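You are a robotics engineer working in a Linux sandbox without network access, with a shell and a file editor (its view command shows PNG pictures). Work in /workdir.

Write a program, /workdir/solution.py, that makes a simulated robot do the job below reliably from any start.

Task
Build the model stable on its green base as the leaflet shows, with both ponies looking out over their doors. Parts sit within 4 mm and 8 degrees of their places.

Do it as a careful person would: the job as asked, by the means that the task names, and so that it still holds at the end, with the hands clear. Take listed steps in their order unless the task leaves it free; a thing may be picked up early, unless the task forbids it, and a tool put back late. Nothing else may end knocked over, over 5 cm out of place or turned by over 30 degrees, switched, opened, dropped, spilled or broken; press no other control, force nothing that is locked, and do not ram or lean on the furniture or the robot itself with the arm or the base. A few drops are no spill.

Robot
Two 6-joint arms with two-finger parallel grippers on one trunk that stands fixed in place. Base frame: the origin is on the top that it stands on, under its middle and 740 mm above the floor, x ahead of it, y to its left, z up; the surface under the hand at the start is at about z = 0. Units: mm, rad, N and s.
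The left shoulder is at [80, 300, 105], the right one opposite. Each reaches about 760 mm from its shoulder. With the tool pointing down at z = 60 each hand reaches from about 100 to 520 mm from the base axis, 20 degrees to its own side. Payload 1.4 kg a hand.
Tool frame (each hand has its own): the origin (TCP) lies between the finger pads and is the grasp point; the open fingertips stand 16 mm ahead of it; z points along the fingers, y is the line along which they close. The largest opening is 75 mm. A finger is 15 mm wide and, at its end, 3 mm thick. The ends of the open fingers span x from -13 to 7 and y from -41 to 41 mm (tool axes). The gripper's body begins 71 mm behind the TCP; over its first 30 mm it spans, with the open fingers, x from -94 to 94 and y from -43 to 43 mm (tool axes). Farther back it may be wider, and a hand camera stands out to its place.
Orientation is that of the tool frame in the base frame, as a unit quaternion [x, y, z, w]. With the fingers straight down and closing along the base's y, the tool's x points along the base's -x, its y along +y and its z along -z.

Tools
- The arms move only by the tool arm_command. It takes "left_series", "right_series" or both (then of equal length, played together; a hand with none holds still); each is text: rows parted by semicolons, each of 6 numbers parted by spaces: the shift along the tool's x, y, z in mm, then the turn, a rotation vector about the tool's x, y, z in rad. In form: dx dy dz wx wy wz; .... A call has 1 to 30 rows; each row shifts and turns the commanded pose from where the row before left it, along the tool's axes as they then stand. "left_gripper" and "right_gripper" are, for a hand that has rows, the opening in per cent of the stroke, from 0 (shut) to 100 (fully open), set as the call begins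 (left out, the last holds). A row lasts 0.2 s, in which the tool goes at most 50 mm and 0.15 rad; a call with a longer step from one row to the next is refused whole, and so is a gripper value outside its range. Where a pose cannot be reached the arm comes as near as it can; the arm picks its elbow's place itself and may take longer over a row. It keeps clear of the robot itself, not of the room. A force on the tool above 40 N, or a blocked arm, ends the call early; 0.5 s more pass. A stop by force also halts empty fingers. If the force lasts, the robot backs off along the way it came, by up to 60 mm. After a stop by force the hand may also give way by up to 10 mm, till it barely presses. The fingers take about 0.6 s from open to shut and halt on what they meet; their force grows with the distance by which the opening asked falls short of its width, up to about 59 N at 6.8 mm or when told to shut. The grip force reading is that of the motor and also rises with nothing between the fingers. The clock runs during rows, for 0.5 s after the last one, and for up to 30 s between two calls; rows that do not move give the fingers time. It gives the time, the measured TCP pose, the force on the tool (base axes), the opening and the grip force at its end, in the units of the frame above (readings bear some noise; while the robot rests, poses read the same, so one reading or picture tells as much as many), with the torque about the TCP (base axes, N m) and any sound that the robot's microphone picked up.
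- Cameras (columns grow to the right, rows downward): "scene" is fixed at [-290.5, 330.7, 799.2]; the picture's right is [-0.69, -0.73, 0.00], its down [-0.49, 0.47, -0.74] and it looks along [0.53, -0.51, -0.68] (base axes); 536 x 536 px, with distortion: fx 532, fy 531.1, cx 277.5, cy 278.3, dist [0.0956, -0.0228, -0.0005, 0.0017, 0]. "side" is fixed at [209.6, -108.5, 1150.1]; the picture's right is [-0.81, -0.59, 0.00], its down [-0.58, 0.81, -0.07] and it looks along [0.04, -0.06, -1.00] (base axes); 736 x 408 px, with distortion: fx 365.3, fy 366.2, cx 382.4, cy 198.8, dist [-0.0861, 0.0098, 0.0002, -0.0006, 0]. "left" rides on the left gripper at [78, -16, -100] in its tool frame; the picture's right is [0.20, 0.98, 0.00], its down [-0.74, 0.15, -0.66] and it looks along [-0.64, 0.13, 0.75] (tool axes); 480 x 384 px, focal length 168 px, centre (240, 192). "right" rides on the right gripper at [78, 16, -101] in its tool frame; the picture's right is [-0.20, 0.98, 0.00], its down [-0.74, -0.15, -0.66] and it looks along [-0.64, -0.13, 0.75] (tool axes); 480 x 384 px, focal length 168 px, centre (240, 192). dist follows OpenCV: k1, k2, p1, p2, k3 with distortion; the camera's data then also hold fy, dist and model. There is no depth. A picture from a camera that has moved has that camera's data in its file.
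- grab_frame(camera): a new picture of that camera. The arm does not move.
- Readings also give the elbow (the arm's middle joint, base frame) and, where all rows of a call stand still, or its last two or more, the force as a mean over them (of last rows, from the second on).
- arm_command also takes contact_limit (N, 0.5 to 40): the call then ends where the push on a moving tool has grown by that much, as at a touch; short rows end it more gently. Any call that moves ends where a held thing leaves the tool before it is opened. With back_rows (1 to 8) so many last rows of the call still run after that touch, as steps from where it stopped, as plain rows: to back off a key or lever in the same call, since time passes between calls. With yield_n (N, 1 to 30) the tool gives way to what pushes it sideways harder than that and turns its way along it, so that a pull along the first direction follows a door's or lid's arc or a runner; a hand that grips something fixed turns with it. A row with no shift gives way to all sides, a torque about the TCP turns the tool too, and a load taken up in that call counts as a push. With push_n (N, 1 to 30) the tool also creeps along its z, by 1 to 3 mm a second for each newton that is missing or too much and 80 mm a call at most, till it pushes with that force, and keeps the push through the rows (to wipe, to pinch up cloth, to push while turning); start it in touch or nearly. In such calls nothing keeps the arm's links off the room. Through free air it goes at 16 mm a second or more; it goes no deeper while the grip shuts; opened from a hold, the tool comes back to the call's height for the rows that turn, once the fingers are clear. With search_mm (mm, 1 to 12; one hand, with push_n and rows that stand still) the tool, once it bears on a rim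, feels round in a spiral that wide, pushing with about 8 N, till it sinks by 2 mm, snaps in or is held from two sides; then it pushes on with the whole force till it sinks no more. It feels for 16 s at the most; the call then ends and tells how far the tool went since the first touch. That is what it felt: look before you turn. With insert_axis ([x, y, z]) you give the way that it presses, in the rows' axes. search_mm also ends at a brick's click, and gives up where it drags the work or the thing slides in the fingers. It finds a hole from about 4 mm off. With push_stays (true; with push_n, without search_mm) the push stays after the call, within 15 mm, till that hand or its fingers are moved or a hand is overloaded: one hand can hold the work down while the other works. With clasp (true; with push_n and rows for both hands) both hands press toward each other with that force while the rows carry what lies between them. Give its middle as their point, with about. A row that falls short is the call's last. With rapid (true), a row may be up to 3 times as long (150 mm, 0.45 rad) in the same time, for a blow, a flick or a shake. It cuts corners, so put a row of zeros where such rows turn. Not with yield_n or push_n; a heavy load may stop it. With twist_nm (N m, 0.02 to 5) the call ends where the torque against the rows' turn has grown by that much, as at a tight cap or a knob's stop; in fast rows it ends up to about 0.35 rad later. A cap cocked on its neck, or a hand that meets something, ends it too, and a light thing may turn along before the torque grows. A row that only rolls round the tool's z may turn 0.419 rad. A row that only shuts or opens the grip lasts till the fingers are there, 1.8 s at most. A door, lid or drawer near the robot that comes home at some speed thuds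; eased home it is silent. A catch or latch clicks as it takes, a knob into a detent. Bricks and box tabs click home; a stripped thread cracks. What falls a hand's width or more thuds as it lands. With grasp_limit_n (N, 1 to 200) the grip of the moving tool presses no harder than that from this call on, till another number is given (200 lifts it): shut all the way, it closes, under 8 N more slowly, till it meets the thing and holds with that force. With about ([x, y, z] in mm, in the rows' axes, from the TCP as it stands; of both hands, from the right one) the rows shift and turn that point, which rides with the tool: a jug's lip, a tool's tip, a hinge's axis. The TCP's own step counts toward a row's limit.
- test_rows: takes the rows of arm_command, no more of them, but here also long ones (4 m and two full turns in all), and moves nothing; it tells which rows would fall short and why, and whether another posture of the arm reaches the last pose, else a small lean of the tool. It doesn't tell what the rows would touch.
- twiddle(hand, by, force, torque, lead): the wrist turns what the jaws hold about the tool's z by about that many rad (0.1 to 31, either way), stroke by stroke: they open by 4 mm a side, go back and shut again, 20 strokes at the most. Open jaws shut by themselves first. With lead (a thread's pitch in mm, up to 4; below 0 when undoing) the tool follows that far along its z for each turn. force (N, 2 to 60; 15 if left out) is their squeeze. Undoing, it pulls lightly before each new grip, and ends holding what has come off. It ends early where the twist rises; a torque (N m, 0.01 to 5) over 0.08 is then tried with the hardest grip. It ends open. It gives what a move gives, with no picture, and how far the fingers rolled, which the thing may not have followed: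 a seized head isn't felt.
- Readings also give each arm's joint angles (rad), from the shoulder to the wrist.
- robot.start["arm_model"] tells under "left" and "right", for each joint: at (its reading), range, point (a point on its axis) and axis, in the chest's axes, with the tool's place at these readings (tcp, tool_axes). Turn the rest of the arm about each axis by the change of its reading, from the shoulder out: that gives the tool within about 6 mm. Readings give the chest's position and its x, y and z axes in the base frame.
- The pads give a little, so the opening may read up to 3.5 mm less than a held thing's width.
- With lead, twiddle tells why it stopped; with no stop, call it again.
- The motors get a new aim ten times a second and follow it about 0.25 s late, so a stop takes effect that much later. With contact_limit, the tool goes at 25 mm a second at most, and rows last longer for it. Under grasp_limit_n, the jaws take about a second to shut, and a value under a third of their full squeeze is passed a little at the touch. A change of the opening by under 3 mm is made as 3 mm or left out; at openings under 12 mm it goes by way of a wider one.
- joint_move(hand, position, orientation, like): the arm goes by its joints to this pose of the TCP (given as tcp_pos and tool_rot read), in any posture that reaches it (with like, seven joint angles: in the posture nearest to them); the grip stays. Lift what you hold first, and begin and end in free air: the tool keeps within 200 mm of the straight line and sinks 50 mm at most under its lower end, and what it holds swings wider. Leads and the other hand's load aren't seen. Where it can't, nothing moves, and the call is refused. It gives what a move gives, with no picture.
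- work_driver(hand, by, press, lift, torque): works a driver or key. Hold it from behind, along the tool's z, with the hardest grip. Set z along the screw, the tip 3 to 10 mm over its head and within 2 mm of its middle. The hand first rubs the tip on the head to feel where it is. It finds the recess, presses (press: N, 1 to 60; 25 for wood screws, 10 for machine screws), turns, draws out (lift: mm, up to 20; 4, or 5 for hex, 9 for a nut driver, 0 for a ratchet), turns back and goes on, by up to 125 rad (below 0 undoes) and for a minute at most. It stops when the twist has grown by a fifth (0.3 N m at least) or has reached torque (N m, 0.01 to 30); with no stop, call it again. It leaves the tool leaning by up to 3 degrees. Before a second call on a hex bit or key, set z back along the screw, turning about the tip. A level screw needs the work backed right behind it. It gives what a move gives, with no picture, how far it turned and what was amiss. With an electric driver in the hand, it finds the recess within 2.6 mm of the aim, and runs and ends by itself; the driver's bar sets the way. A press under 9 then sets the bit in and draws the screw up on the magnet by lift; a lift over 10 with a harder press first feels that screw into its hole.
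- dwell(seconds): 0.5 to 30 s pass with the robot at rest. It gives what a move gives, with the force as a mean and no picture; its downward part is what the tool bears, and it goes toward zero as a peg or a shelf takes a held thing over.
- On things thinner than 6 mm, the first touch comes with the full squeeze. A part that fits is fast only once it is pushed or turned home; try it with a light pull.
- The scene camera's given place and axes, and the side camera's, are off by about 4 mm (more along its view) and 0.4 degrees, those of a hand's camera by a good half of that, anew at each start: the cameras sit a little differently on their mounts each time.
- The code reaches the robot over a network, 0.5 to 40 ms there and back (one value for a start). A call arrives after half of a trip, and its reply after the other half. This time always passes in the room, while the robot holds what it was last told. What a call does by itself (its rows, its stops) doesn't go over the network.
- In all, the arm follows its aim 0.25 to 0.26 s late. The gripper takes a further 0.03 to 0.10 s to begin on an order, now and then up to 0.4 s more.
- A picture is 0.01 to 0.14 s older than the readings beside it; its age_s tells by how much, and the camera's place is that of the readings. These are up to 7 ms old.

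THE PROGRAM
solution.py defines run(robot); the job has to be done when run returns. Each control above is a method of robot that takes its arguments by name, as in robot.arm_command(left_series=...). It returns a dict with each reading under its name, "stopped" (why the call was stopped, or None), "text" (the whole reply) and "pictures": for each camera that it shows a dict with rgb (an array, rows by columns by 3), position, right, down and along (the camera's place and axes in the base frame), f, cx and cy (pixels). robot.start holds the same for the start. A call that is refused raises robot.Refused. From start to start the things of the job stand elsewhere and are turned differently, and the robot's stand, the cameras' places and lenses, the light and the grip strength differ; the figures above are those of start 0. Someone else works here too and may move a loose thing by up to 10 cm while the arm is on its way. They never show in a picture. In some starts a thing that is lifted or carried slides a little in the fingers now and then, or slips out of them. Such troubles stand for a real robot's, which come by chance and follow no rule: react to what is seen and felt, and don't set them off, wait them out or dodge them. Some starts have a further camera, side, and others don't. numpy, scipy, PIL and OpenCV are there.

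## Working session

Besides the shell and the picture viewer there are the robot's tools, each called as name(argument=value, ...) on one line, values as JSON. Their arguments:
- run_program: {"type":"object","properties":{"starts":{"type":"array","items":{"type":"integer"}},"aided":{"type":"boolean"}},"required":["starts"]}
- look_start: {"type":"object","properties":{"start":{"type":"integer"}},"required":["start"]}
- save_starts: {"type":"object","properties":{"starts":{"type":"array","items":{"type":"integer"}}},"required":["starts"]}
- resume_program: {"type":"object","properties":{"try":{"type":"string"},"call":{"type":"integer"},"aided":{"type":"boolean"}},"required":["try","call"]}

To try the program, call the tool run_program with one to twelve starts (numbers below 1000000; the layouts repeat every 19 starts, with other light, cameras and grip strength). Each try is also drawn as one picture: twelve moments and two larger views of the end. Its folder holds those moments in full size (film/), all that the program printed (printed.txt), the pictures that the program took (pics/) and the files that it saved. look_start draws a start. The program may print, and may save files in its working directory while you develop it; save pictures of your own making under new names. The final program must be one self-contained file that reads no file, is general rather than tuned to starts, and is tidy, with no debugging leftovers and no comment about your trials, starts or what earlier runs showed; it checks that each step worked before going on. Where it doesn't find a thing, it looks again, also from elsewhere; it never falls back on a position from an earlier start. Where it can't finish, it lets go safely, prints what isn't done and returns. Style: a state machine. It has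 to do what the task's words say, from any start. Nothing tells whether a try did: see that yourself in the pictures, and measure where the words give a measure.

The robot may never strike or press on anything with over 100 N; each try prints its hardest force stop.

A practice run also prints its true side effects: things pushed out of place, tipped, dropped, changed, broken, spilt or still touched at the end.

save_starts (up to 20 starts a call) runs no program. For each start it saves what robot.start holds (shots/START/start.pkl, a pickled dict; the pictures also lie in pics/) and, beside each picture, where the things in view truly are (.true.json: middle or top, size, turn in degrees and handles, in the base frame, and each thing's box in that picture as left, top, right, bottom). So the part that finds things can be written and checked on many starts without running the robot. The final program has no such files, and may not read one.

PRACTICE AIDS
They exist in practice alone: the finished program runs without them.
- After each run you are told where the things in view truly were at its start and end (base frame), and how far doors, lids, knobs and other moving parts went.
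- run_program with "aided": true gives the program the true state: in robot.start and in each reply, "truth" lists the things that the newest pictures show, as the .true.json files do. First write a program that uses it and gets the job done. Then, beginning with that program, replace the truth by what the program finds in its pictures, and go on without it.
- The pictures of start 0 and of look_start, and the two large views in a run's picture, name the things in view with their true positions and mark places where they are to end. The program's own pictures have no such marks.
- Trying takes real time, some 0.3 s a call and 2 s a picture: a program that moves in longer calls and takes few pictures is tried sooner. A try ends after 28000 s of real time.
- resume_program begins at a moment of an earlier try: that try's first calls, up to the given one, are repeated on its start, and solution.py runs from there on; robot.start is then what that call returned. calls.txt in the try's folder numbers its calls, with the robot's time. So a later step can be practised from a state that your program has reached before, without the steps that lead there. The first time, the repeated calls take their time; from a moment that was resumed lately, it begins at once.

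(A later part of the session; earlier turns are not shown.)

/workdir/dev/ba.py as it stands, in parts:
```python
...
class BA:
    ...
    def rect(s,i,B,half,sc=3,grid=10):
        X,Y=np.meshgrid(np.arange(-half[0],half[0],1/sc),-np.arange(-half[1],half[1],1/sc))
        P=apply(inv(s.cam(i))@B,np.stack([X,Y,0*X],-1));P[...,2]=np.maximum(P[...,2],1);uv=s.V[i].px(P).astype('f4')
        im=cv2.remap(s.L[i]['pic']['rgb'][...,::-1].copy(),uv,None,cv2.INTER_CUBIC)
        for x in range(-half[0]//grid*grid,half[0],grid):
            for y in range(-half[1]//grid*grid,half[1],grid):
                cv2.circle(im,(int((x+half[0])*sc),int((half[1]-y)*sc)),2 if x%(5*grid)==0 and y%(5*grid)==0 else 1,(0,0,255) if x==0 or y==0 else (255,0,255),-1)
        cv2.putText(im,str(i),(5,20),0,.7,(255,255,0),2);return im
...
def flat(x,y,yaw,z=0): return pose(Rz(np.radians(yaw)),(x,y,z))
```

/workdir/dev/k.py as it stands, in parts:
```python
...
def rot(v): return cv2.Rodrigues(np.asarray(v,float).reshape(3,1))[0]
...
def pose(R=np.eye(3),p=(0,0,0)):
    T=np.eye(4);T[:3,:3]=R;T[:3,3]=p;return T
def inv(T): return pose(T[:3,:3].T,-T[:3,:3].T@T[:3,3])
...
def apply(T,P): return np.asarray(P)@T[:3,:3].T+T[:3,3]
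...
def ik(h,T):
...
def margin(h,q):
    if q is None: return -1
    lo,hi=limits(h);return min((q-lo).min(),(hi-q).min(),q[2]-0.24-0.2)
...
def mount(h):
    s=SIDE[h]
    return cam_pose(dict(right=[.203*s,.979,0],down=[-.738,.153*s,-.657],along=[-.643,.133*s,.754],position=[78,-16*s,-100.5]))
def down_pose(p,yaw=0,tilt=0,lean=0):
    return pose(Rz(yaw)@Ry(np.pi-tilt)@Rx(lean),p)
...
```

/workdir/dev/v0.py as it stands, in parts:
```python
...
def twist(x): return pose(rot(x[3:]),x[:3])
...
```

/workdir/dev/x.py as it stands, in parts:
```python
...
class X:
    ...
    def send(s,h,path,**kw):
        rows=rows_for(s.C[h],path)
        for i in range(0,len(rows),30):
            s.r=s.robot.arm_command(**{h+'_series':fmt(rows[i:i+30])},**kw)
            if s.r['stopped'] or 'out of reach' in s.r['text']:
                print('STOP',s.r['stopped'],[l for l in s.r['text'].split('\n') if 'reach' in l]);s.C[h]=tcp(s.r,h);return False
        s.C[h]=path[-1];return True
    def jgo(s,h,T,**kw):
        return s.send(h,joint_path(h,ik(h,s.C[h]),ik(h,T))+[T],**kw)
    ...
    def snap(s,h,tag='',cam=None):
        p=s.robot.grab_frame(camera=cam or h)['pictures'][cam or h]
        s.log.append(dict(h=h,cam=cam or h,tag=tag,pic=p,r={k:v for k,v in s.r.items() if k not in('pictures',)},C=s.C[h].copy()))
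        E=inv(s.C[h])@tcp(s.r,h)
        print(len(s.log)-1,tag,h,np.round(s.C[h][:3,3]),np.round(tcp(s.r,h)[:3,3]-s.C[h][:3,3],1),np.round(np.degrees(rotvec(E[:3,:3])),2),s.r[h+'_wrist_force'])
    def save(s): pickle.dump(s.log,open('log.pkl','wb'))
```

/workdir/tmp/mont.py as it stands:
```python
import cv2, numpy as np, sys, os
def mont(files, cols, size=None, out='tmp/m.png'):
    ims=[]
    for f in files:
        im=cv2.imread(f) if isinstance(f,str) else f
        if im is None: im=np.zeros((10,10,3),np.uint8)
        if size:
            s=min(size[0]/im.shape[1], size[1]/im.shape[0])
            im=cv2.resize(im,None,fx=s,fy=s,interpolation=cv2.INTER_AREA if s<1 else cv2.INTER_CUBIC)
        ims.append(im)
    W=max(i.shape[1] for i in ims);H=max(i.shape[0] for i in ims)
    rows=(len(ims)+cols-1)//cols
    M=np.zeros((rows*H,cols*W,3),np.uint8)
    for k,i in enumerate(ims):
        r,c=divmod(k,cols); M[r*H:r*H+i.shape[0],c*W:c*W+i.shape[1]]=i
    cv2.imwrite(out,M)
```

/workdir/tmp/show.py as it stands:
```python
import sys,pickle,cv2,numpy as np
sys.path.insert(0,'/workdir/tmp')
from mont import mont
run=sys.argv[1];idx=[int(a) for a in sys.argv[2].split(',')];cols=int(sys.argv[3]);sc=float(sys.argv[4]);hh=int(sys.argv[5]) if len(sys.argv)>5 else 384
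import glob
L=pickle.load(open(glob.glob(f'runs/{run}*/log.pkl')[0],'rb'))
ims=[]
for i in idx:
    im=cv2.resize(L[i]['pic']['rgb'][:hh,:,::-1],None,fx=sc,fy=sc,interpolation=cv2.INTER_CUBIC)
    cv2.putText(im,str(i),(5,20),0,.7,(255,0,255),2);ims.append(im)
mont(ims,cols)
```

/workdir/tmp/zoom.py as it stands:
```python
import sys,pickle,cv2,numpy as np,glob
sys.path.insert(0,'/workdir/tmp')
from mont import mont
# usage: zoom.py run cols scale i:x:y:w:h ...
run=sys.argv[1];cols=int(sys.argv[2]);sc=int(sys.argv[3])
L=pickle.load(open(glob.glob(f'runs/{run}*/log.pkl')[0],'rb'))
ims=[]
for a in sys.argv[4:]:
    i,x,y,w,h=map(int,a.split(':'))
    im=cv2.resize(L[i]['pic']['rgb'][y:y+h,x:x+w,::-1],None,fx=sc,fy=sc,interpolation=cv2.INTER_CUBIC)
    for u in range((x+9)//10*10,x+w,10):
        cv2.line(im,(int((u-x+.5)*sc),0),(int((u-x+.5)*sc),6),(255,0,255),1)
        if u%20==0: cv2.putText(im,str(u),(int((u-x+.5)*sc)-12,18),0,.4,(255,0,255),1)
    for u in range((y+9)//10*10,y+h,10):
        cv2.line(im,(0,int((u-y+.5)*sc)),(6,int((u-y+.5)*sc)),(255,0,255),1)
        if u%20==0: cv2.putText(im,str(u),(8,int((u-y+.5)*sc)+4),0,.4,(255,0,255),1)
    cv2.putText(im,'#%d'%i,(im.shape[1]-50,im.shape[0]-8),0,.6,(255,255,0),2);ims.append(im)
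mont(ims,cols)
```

View /workdir/tmp/m.png

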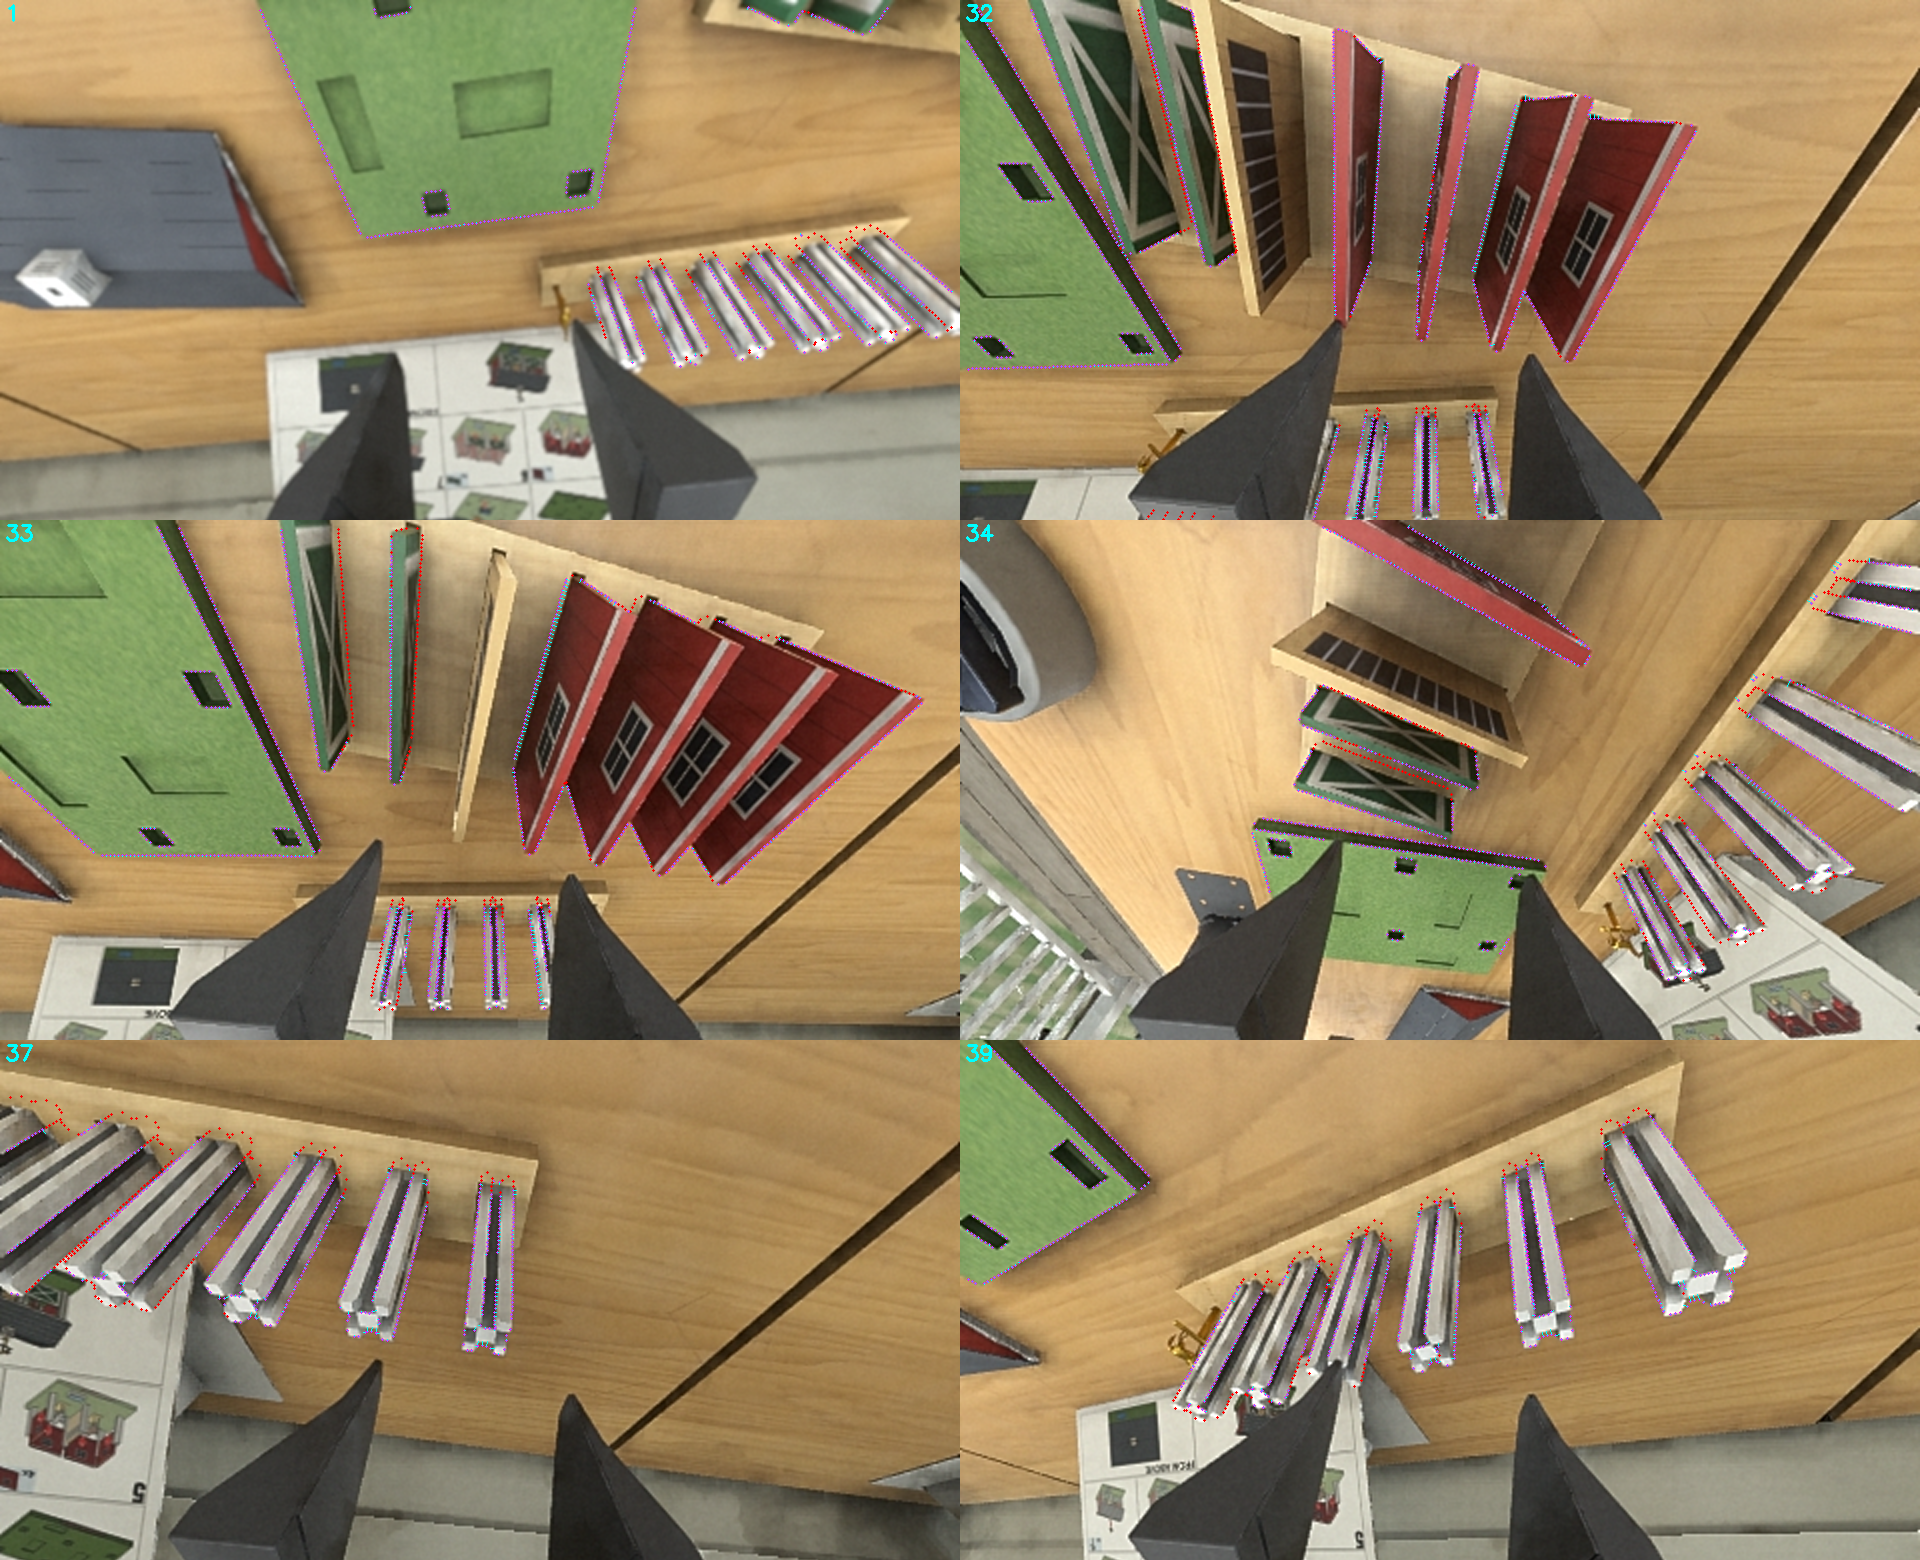

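```bash
cd /workdir; python3 - <<'E'
import pickle,cv2,numpy as np
for s in range(19):
    if s==15: continue
    d=pickle.load(open(f'shots/{s}/start.pkl','rb'))
    o=[]
    for h in('left','right','scene'):
        g=d['pictures'][h]['rgb'].mean(2).astype('f4');g=g[150:300] if h!='scene' else g
        a=np.hypot(cv2.Sobel(g,-1,1,0),cv2.Sobel(g,-1,0,1));b=cv2.GaussianBlur(g,(0,0),1.5);b=np.hypot(cv2.Sobel(b,-1,1,0),cv2.Sobel(b,-1,0,1))
        m=b>np.percentile(b,98);o.append(round(float(np.percentile(a[m]/b[m],85)),2))
    print(s,o)
E
cat >> dev/x.py <<'E'
def look_pose(h,cam,target,zmin=140,aim=(240,110),prefer=None):
    M=mount(h);d=np.array(target,float)-cam;d/=np.linalg.norm(d)
    r=np.array([(aim[0]-240)/167.6,(aim[1]-192)/167.6,1]);r/=np.linalg.norm(r)
    ax=np.cross(r,d);R0=rot(ax/np.linalg.norm(ax)*np.arccos(r@d));best=None
    pts=np.array([[0,45,18],[0,-45,18],[30,60,-71],[30,-60,-71],[-90,60,-71],[-90,-60,-71],[95,0,-90],[-44,0,-240]])
    for a in np.radians(np.arange(0,360,5)):
        T=pose(rot(d*a)@R0,cam)@inv(M);m=margin(h,ik(h,T))
        if m>0.05 and apply(T,pts)[:,2].min()>zmin:
            sc=min(m,.3)-T[2,2]*.3
            if best is None or sc>best[0]: best=(sc,T)
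    return None if best is None else best[1]
E
cat > solution.py <<'E'
import sys; sys.path.insert(0,'/workdir/dev')
from x import *
D=np.radians
def run(robot):
    x=X(robot)
    def v(h,p,yaw=0,tilt=0,lean=0,tag='',snap=True,lin=False,**kw):
        T=down_pose(p,D(yaw),D(tilt),D(lean))
        if margin(h,ik(h,T))<0.01: print('skip',p,yaw,tilt);return
        (x.lgo if lin else x.jgo)(h,T,**kw)
        if snap: x.snap(h,tag)
    # fingers
    for h,y in(('left',330),('right',-400)):
        v(h,(330,y,100),0,0,snap=False)
        for g in (100,75,50,25,0,100):
            x.send(h,[x.C[h]]*4,**{h+'_gripper':g});x.snap(h,'f%d'%g);print(x.r[h+'_opening'],x.r[h+'_gripper_force'])
    h='left'
    v(h,(330,300,160),0,10,snap=False)
    v(h,(400,215,100),70,0,tag='post')
    v(h,(440,195,85),70,0,tag='post',lin=True)
    v(h,(450,190,75),70,0,tag='post',lin=True)
    v(h,(400,260,130),30,10,tag='post',lin=True)
    v(h,(400,300,200),0,20,snap=False)
    v('right',(330,-300,200),0,20,snap=False)
    # gripper from outside
    for yaw,tilt,p in((60,20,(330,-60,220)),(0,20,(330,-60,220)),(120,10,(260,-80,175))):
        v('right',p,yaw,tilt,snap=False)
        c=apply(x.C['right'],[0,0,-70])
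        for cam in ((-70,200,20),(60,200,0),(0,190,90)):
            T=look_pose('left',c+cam,c,aim=(240,90))
            if T is None: print('none',cam);continue
            x.jgo('left',T);x.snap('left','grip');x.snap('right','grip',cam='scene')
        v('left',(400,300,200),0,20,snap=False)
    x.save()
E
python3 - <<'E'
import sys; sys.path.insert(0,'/workdir/dev')
from x import *
D=np.radians
for yaw,tilt,p in((60,20,(330,-60,220)),(0,20,(330,-60,220)),(120,10,(260,-80,175))):
    T=down_pose(p,D(yaw),D(tilt));c=apply(T,[0,0,-70]);print(margin('right',ik('right',T)),c)
    for cam in ((-70,200,20),(60,200,0),(0,190,90)):
        L=look_pose('left',c+cam,c,aim=(240,90)); print(None if L is None else (L[:3,3].round(),L[:3,2].round(2)))
E
```

```text
0 [2.5, 1.84, 2.1]
1 [1.91, 1.76, 2.21]
2 [2.18, 2.63, 2.02]
3 [2.14, 2.47, 2.33]
4 [2.1, 1.82, 2.44]
5 [2.32, 2.46, 2.48]
6 [1.84, 1.81, 2.19]
7 [1.79, 2.4, 2.23]
8 [2.41, 2.09, 2.17]
9 [2.37, 2.13, 2.02]
10 [2.41, 2.12, 2.22]
11 [2.09, 1.78, 2.37]
12 [2.03, 2.41, 2.31]
13 [2.24, 2.5, 2.39]
14 [1.89, 1.99, 2.05]
16 [2.23, 2.63, 2.02]
17 [2.23, 2.56, 2.1]
18 [1.84, 2.46, 2.12]
0.11886797419055717 [318.02929498 -80.73386929 285.77848346]
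(array([287.,   8., 356.]), array([ 0.32, -0.91, -0.26]))
(array([289.,  29., 302.]), array([-0.13, -0.99, -0.05]))
(array([287., -15., 376.]), array([ 0.08, -0.83, -0.55]))
0.025764970243991714 [306.05858997 -60.         285.77848346]
(array([275.,  29., 356.]), array([ 0.32, -0.91, -0.26]))
(array([281.,  48., 312.]), array([-0.14, -0.99, -0.07]))
(array([275.,   6., 376.]), array([ 0.08, -0.83, -0.55]))
0.05441463480530806 [266.07768622 -90.52686132 243.93654271]
(array([235.,  -2., 315.]), array([ 0.32, -0.91, -0.26]))
(array([274.,   8., 302.]), array([-0.23, -0.96, -0.16]))
(array([266., -29., 341.]), array([ 0.  , -0.82, -0.57]))
```

```bash
cd /workdir; sed -i 's/((-70,200,20),(60,200,0),(0,190,90))/((-90,240,20),(80,245,0),(0,230,110))/' solution.py
```

```text
(no output)
```

run_program(starts=[0])

```text
start 0: the program ran to its end; ended at 82 s after 67 calls; force stops 0; side effects: none; picture: runs/004_start0/film.png
truly, at the start (base frame, mm): stable base middle [253.0, -212.0, 8.0], turned 2.0 degrees; grooved post middle [440.0, 147.0, 64.0], turned -87.0 degrees; grooved post middle [443.0, 100.0, 64.0], turned -87.0 degrees; grooved post middle [446.0, 52.0, 64.0], turned -87.0 degrees; grooved post middle [448.0, 4.0, 64.0], turned -87.0 degrees; grooved post middle [451.0, -44.0, 64.0], turned -87.0 degrees; grooved post middle [454.0, -92.0, 64.0], turned -87.0 degrees; red wall middle [263.0, 182.0, 55.0], turned -9.0 degrees; red wall middle [257.0, 143.0, 55.0], turned -9.0 degrees; red wall middle [250.0, 105.0, 55.0], turned -9.0 degrees; red wall middle [244.0, 66.0, 55.0], turned -9.0 degrees; stall divider middle [238.0, 28.0, 55.0], turned -9.0 degrees; green half door middle [231.0, -11.0, 33.0], turned -9.0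 degrees; green half door middle [225.0, -49.0, 33.0], turned -9.0 degrees; brown pony middle [75.0, -598.0, 39.0], turned 6.0 degrees; grey pony middle [120.0, -403.0, 39.0], turned 29.0 degrees
truly, at the end (base frame, mm): stable base middle [253.0, -212.0, 8.0], turned 2.0 degrees; grooved post middle [440.0, 147.0, 64.0], turned -87.0 degrees; grooved post middle [443.0, 100.0, 64.0], turned -87.0 degrees; grooved post middle [446.0, 52.0, 64.0], turned -87.0 degrees; grooved post middle [448.0, 4.0, 64.0], turned -87.0 degrees; grooved post middle [451.0, -44.0, 64.0], turned -87.0 degrees; grooved post middle [454.0, -92.0, 64.0], turned -87.0 degrees; red wall middle [263.0, 182.0, 55.0], turned -9.0 degrees; red wall middle [257.0, 143.0, 55.0], turned -9.0 degrees; red wall middle [250.0, 105.0, 55.0], turned -9.0 degrees; red wall middle [244.0, 66.0, 55.0], turned -9.0 degrees; stall divider middle [238.0, 28.0, 55.0], turned -9.0 degrees; green half door middle [231.0, -11.0, 33.0], turned -9.0 degrees; green half door middle [225.0, -49.0, 33.0], turned -9.0 degrees; brown pony middle [75.0, -598.0, 39.0], turned 6.0 degrees; grey pony middle [120.0, -403.0, 39.0], turned 29.0 degrees
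t [330. 330. 100.] [-1.1 -3.1 -2.7] [ 0.34  0.92 -0.11] [1.1, -0.1, 1.5]
75.0 0.0
6 f100 right [ 330. -400.  100.] [ 0.9  1.5 -1.8] [-0.46  1.03  0.11] [2.0, -0.1, 0.5]
75.0 0.0
7 f75 right [ 330. -400.  100.] [ 0.1  1.4 -1.7] [-0.57  1.03  0.34] [1.4, 0.0, 0.1]
56.0 0.2
8 f50 right [ 330. -400.  100.] [ 0.2  1.2 -1.7] [-0.46  1.03 -0.11] [0.9, 0.5, 0.9]
38.0 0.1
9 f25 right [ 330. -400.  100.] [ 0.3  0.9 -1.7] [-0.46  0.92  0.  ] [2.0, -0.5, 0.8]
19.0 0.1
10 f0 right [ 330. -400.  100.] [-0.1  1.  -1.5] [-0.46  0.8   0.  ] [1.9, 0.4, 0.6]
0.0 45.6
11 f100 right [ 330. -400.  100.] [ 0.   0.9 -1.5] [-0.34  0.92 -0.11] [0.2, -0.4, -0.3]
75.0 0.1
12 post left [400. 215. 100.] [-4.3  2.   0.7] [-0.17  0.44 -0.05] [-0.9, -0.5, -0.7]
13 post left [440. 195.  85.] [-1.8 -0.2  1.2] [0.53 0.23 0.11] [-3.2, 0.2, -0.7]
14 post left [450. 190.  75.] [-4.   0.2  1.4] [-0.04  0.25  0.11] [-1.5, -0.5, -0.9]
15 post left [400. 260. 130.] [ 0.  -3.6 -3.1] [-0.01  1.1  -0.22] [2.2, -0.7, 0.5]
16 grip left [270.  50. 358.] [ 0.8  1.8 -1.9] [-0.4   0.65 -0.48] [1.9, -0.1, 1.3]
17 grip right [330. -60. 220.] [ 1.2 -1.7  1.2] [ 0.83 -0.19  0.42] [-1.3, -1.4, -1.6]
18 grip left [305.  76. 296.] [-0.6 -1.5  2.6] [ 0.12  0.15 -0.33] [0.2, 0.4, 0.5]
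19 grip right [330. -60. 220.] [ 1.2 -1.6  1.3] [ 0.83 -0.19  0.42] [-1.3, -0.8, -0.7]
20 grip left [274.  29. 386.] [ 0.7 -1.8 -0.2] [-0.37 -0.48  0.36] [-0.6, 0.9, -1.7]
21 grip right [330. -60. 220.] [ 0.2 -0.8  1.5] [ 0.51 -0.36  0.32] [-1.7, -0.6, -1.3]
22 grip left [258.  71. 358.] [ 0.7  1.5 -0.6] [-0.5   0.71 -0.71] [0.6, 0.1, 0.7]
23 grip right [330. -60. 220.] [0.  0.3 1.3] [-0.7  -0.04  0.01] [-1.3, -1.7, -1.2]
none (80, 245, 0)
24 grip left [259.  51. 383.] [ 0.  -1.4  0.1] [-0.46 -0.35 -0.06] [0.5, -0.1, -2.6]
25 grip right [330. -60. 220.] [0.1 0.4 1.4] [-0.7  -0.04  0.01] [-1.0, -0.8, -1.3]
26 grip left [218.  40. 316.] [ 2.6  0.6 -0.5] [-0.71  0.85 -0.42] [-0.2, 0.7, 1.2]
27 grip right [260. -80. 175.] [ 1.9 -2.4 -1.4] [-0.47  0.78  0.94] [1.2, 0.6, 1.3]
28 grip left [282.  57. 297.] [-1.1 -0.3 -0.9] [0.11 0.54 0.37] [-1.8, -1.4, -1.4]
29 grip right [260. -80. 175.] [ 1.8 -2.4 -1.4] [-0.47  0.78  0.94] [0.8, 0.3, 0.7]
STOP None ['left hand out of reach, approached as far as the arm can: row 2 (row 2: the arm would meet the other arm; short by 11.0 mm and 0.105 rad)']
30 grip left [279.  48. 302.] [0. 0. 0.] [0. 0. 0.] [-1.1, -0.5, -0.9]
31 grip right [260. -80. 175.] [ 1.7 -2.4 -1.4] [-0.47  0.78  0.94] [0.5, 1.3, 1.3]
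```

```bash
cd /workdir; python3 tmp/show.py 004 12,14,4,16,18,22,24,26,28 3 1.25 320; cp tmp/m.png tmp/m1.png
```

```text
(no output)
```

View /workdir/tmp/m1.png

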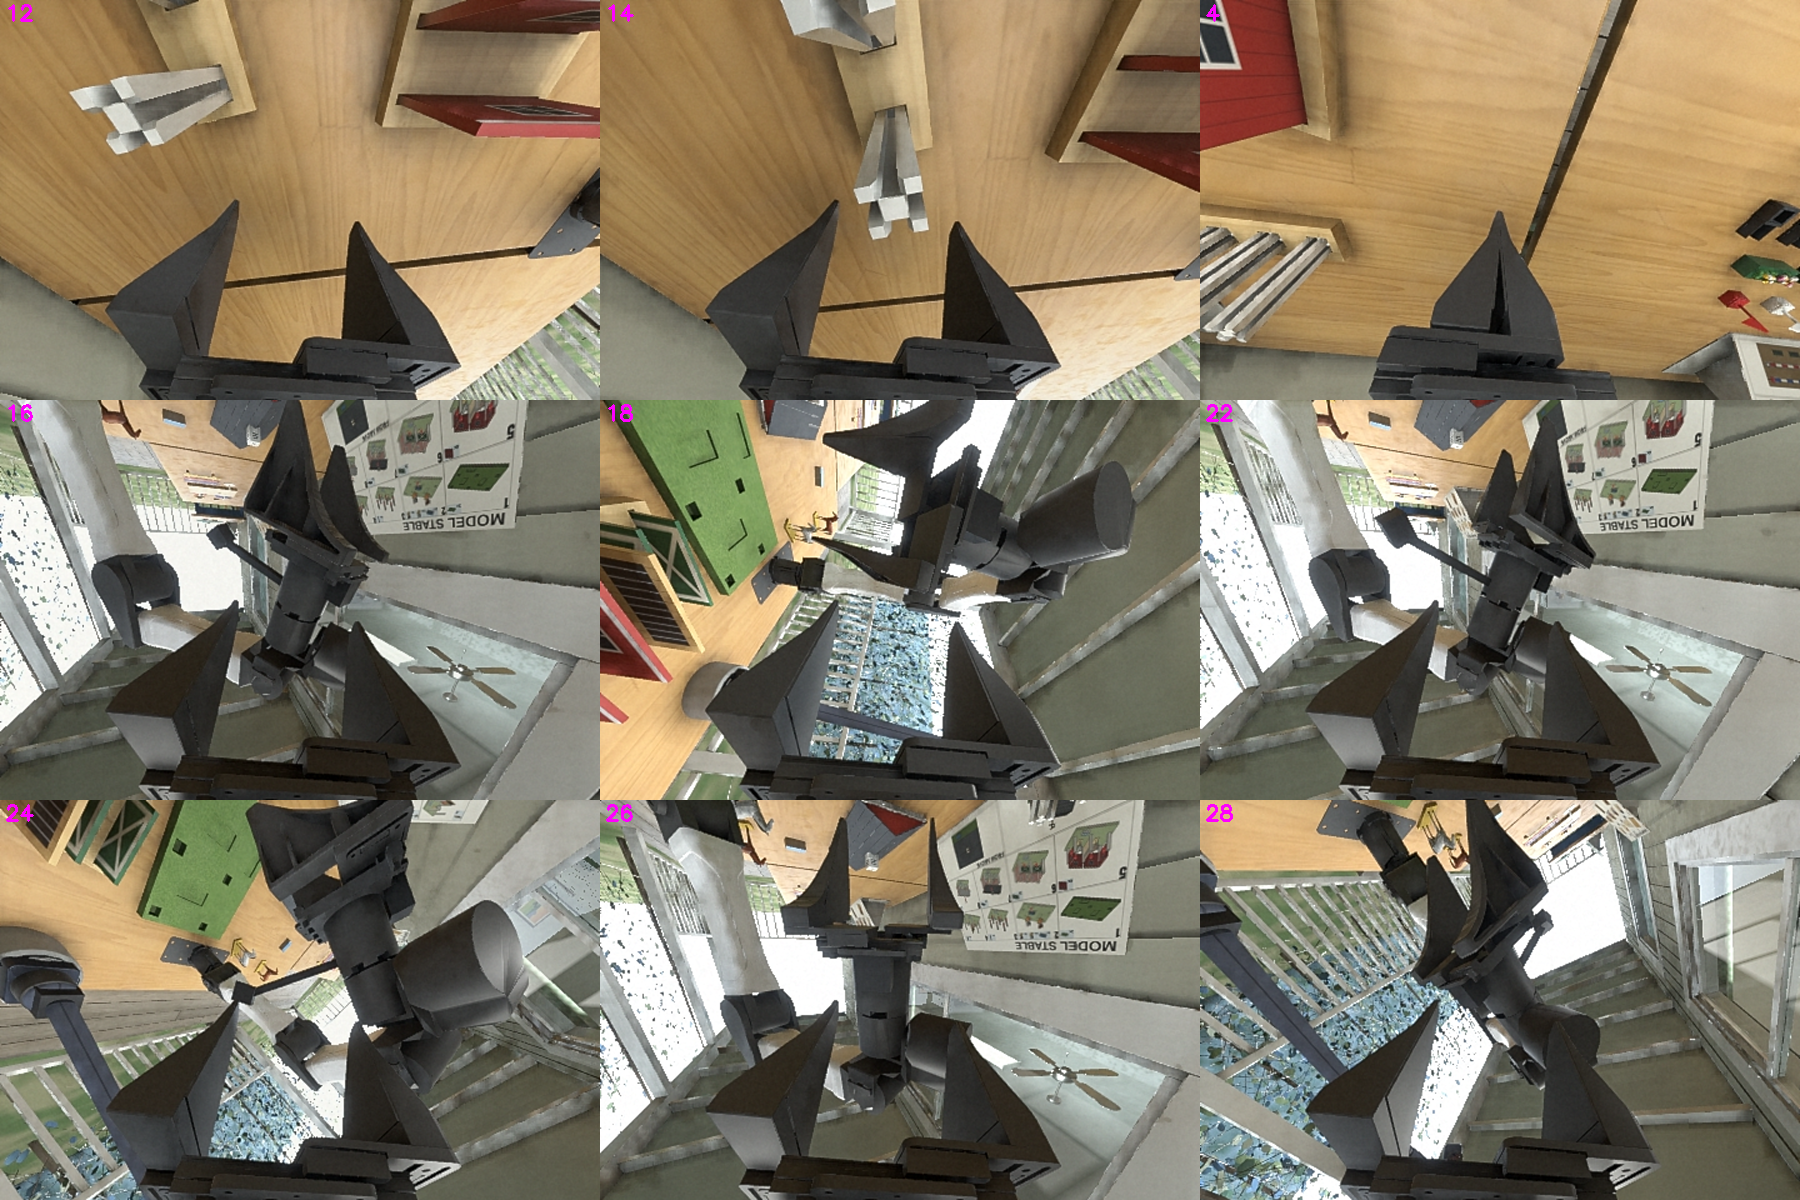

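```bash
cd /workdir; python3 tmp/zoom.py 004 3 5 12:50:35:120:110 14:180:90:120:110 13:170:50:120:110 4:180:160:120:110 26:160:0:120:110 16:180:0:120:110
```

```text
(no output)
```

View /workdir/tmp/m.png

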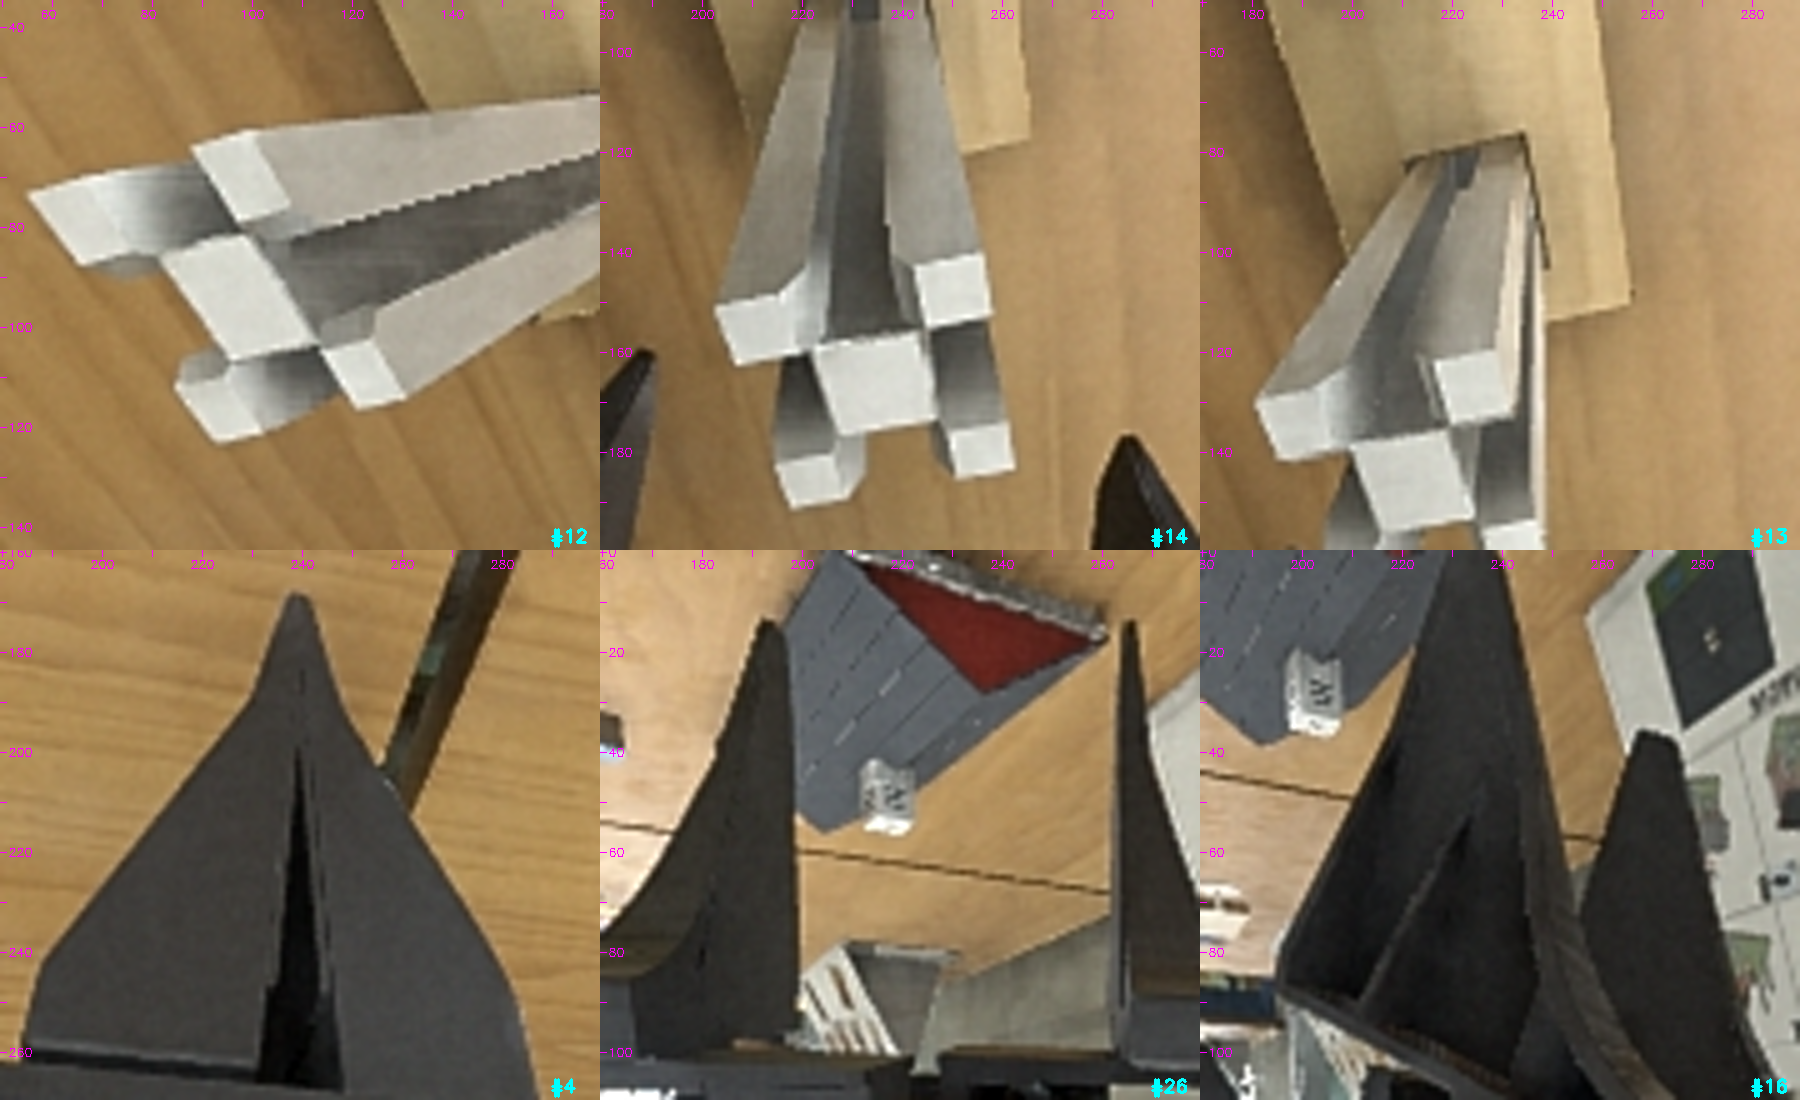

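```bash
cd /workdir; cat > tmp/c3.py <<'E'
import sys; sys.path.insert(0,'dev'); sys.path.insert(0,'tmp')
from ba import *
from mont import mont
arm,loc,par=pickle.load(open('tmp/c2.pkl','rb'))
b=BA('004',[],{},None);b.arm=arm
def grip(i):
    e=b.L[i];h='right';a=arm[h];A=tcp(e['r'],h)
    return pose(p=a[12:15])@fk(h,ik(h,A)+a[:6])@twist(a[6:12])
XZ=np.array([[1,0,0],[0,0,1],[0,-1,0]],float)  # picture x= tool x, picture y = -tool z
ims=[b.rect(22,grip(22)@pose(XZ,(0,45,0))@pose(p=(-20,100,0)),(140,140),2.1),b.rect(22,grip(22)@pose(XZ,(0,0,0))@pose(p=(-20,100,0)),(140,140),2.1)]
YZ=np.array([[0,0,-1],[1,0,0],[0,-1,0]],float)
ims.append(b.rect(26,grip(26)@pose(YZ,(-30,0,0))@pose(p=(0,100,0)),(140,140),2.1))
mont([np.clip((i/255.)**.6*255,0,255).astype('u1') for i in ims],3,out='tmp/m1.png')
E
python3 tmp/c3.py;  python3 tmp/zoom.py 004 2 3 0:70:145:300:170 4:70:145:300:170 6:110:145:300:170 10:110:145:300:170; python3 -c "
import cv2,numpy as np
a=cv2.imread('tmp/m.png');a=((a/255.)**.6*255).astype('u1');b=cv2.imread('tmp/m1.png')
M=np.zeros((a.shape[0]+b.shape[0],max(a.shape[1],b.shape[1]),3),'u1');M[:a.shape[0],:a.shape[1]]=a;M[a.shape[0]:,:b.shape[1]]=b;cv2.imwrite('tmp/m.png',M)"
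```

```text
(no output)
```

View /workdir/tmp/m.png

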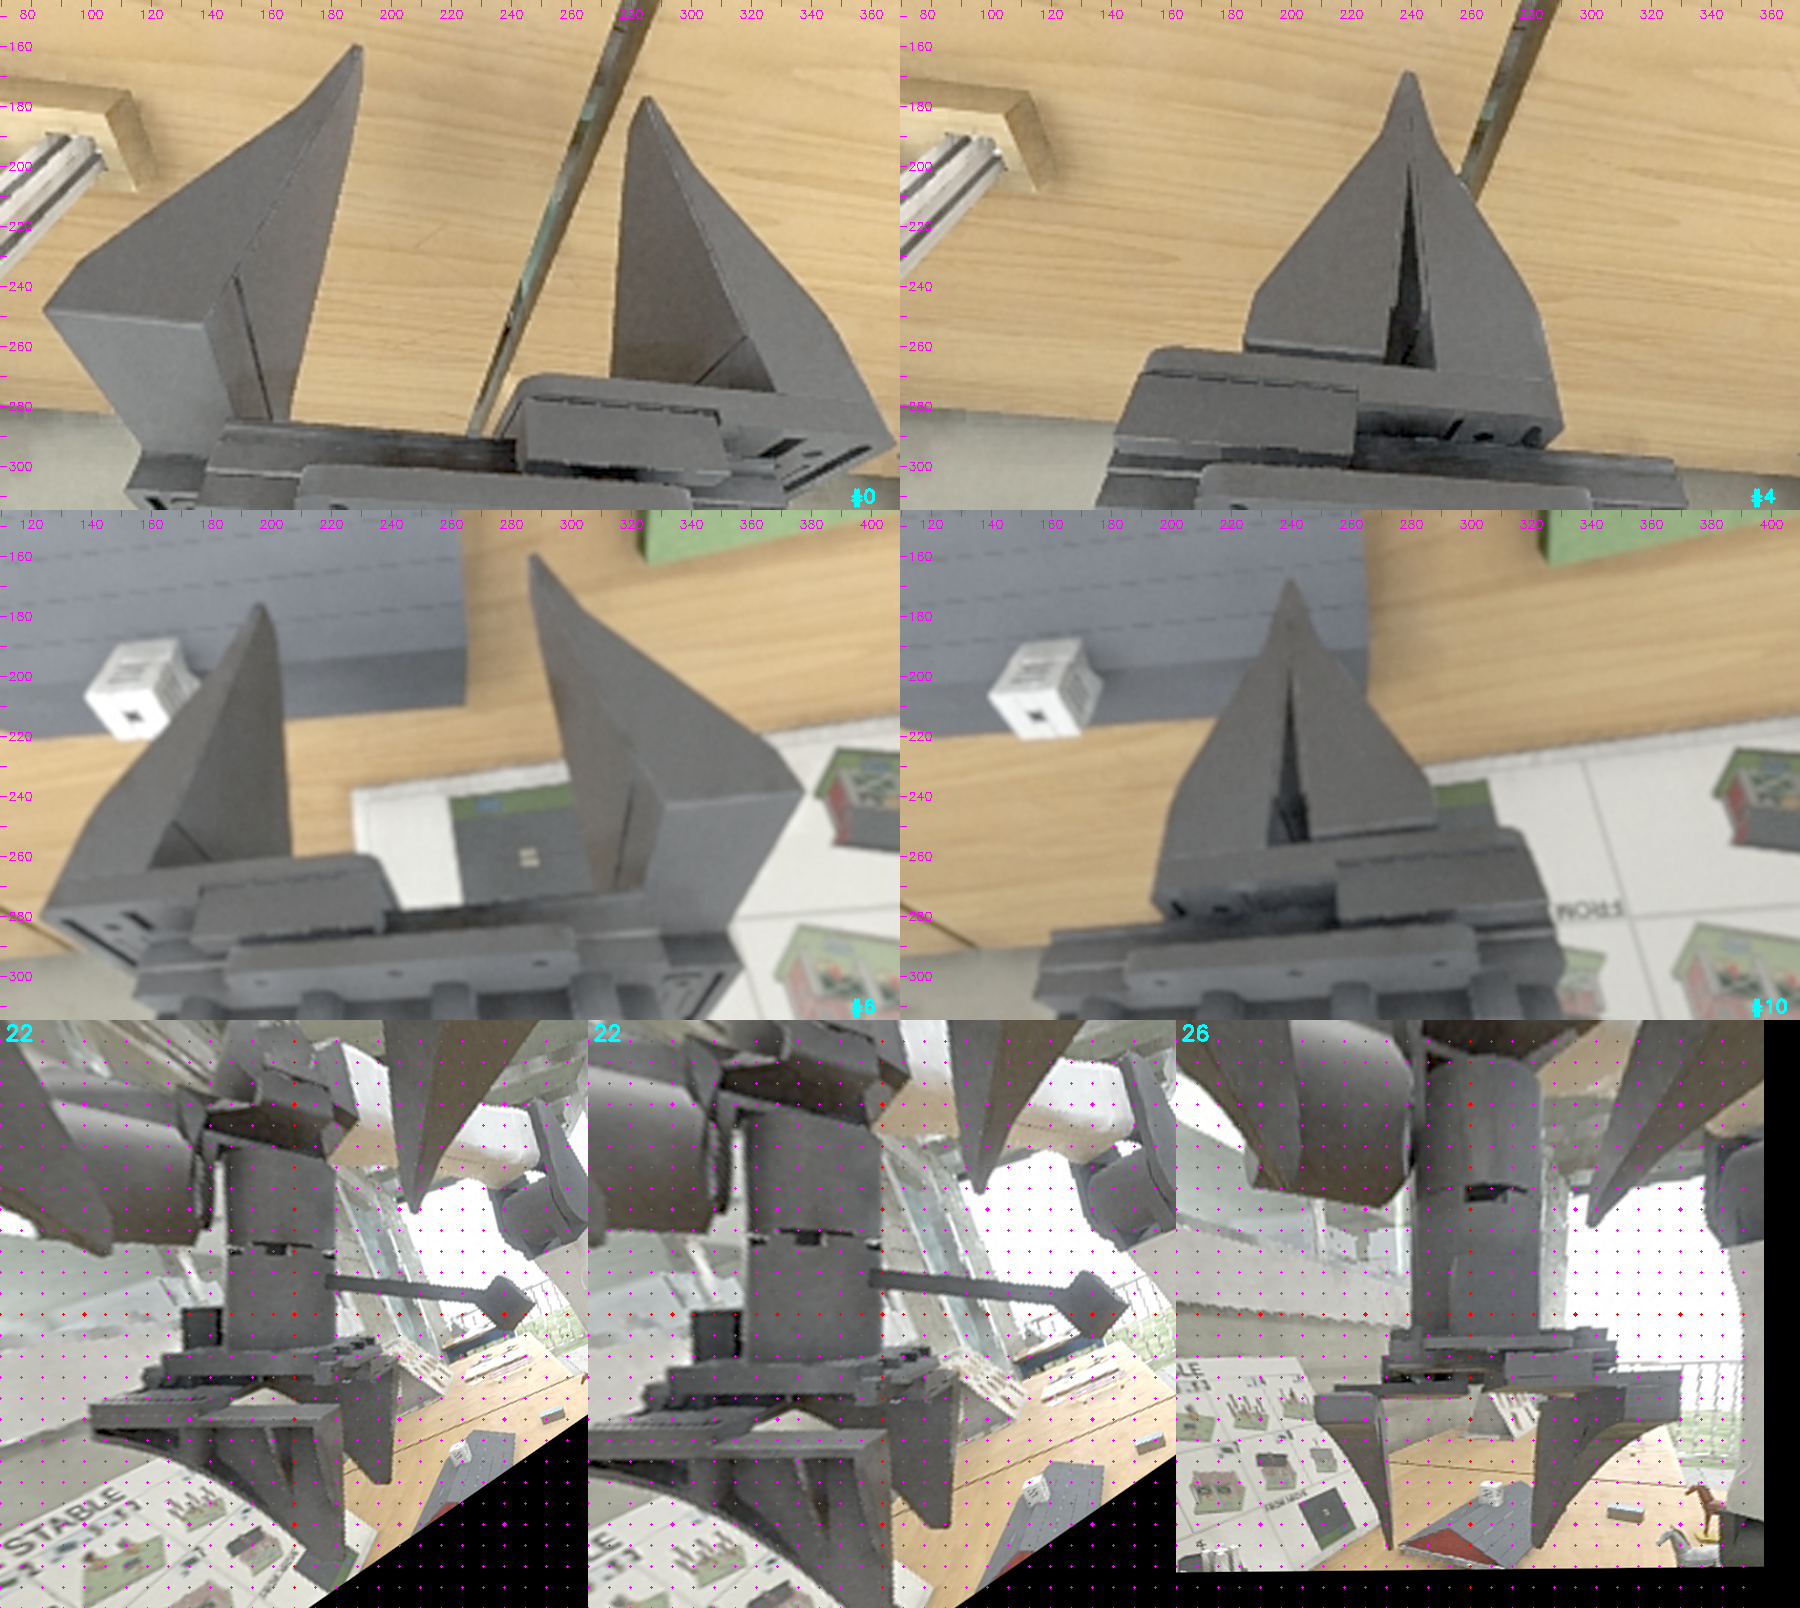

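```bash
cd /workdir; cat > tmp/c4.py <<'E'
import sys; sys.path.insert(0,'dev'); sys.path.insert(0,'tmp')
from ba import *
from mont import mont
M=mount('left')
def ray(p): return M[:3,:3]@np.array([(p[0]-239.5)/167.6,(p[1]-191.5)/167.6,1])
for s,pp in((-1,[((188.5,159.8),(238.5,168.5)),((169,182),(229.3,190)),((94,233),(188,243)),((84.3,248),(184.5,259)),((137.5,251.5),(231.5,262))]),(1,[((285.5,176.8),(240,168.5)),((302,201),(249.5,193)),((348,253),(282,248)),((367,293),(290,285))])):
    for a,c in pp:
        A=np.column_stack([ray(a),-ray(c)]);t=np.linalg.lstsq(A,[0,s*37.5,0],rcond=None)[0];print(s,M[:3,3]+ray(c)*t[1])
arm,loc,par=pickle.load(open('tmp/c2.pkl','rb'))
b=BA('003',[],par,None);b.arm=arm;b.loc=loc;p=par
P=flat(p['px'],p['py'],p['pa'],16);W=flat(p['wx'],p['wy'],p['wa']+90,16)
ims=[b.rect(i,P,(200,40),2.2) for i in (36,39,1,0)]+[b.rect(i,W,(200,70),2.2) for i in (32,33,35,30)]
a=np.vstack([np.hstack(ims[0:2]),np.hstack(ims[2:4]),np.hstack(ims[4:6]),np.hstack(ims[6:8])])
B=flat(253,-212,2,16)
a=np.vstack([a,np.hstack([b.rect(i,B@pose(p=(0,-10,0)),(110,80),4) for i in (6,7)])])
cv2.imwrite('tmp/m.png',a)
E
python3 tmp/c4.py
```

```text
-1 [ 8.37 -2.36  7.71]
-1 [  7.77  -8.18 -18.27]
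-1 [  9.66 -24.84 -60.04]
-1 [  8.69 -24.7  -66.83]
-1 [  9.96  -5.35 -66.77]
1 [ 7.63 -1.03  9.23]
1 [  6.99   5.49 -17.2 ]
1 [  6.86  20.65 -55.43]
1 [  6.43  20.99 -72.6 ]
```

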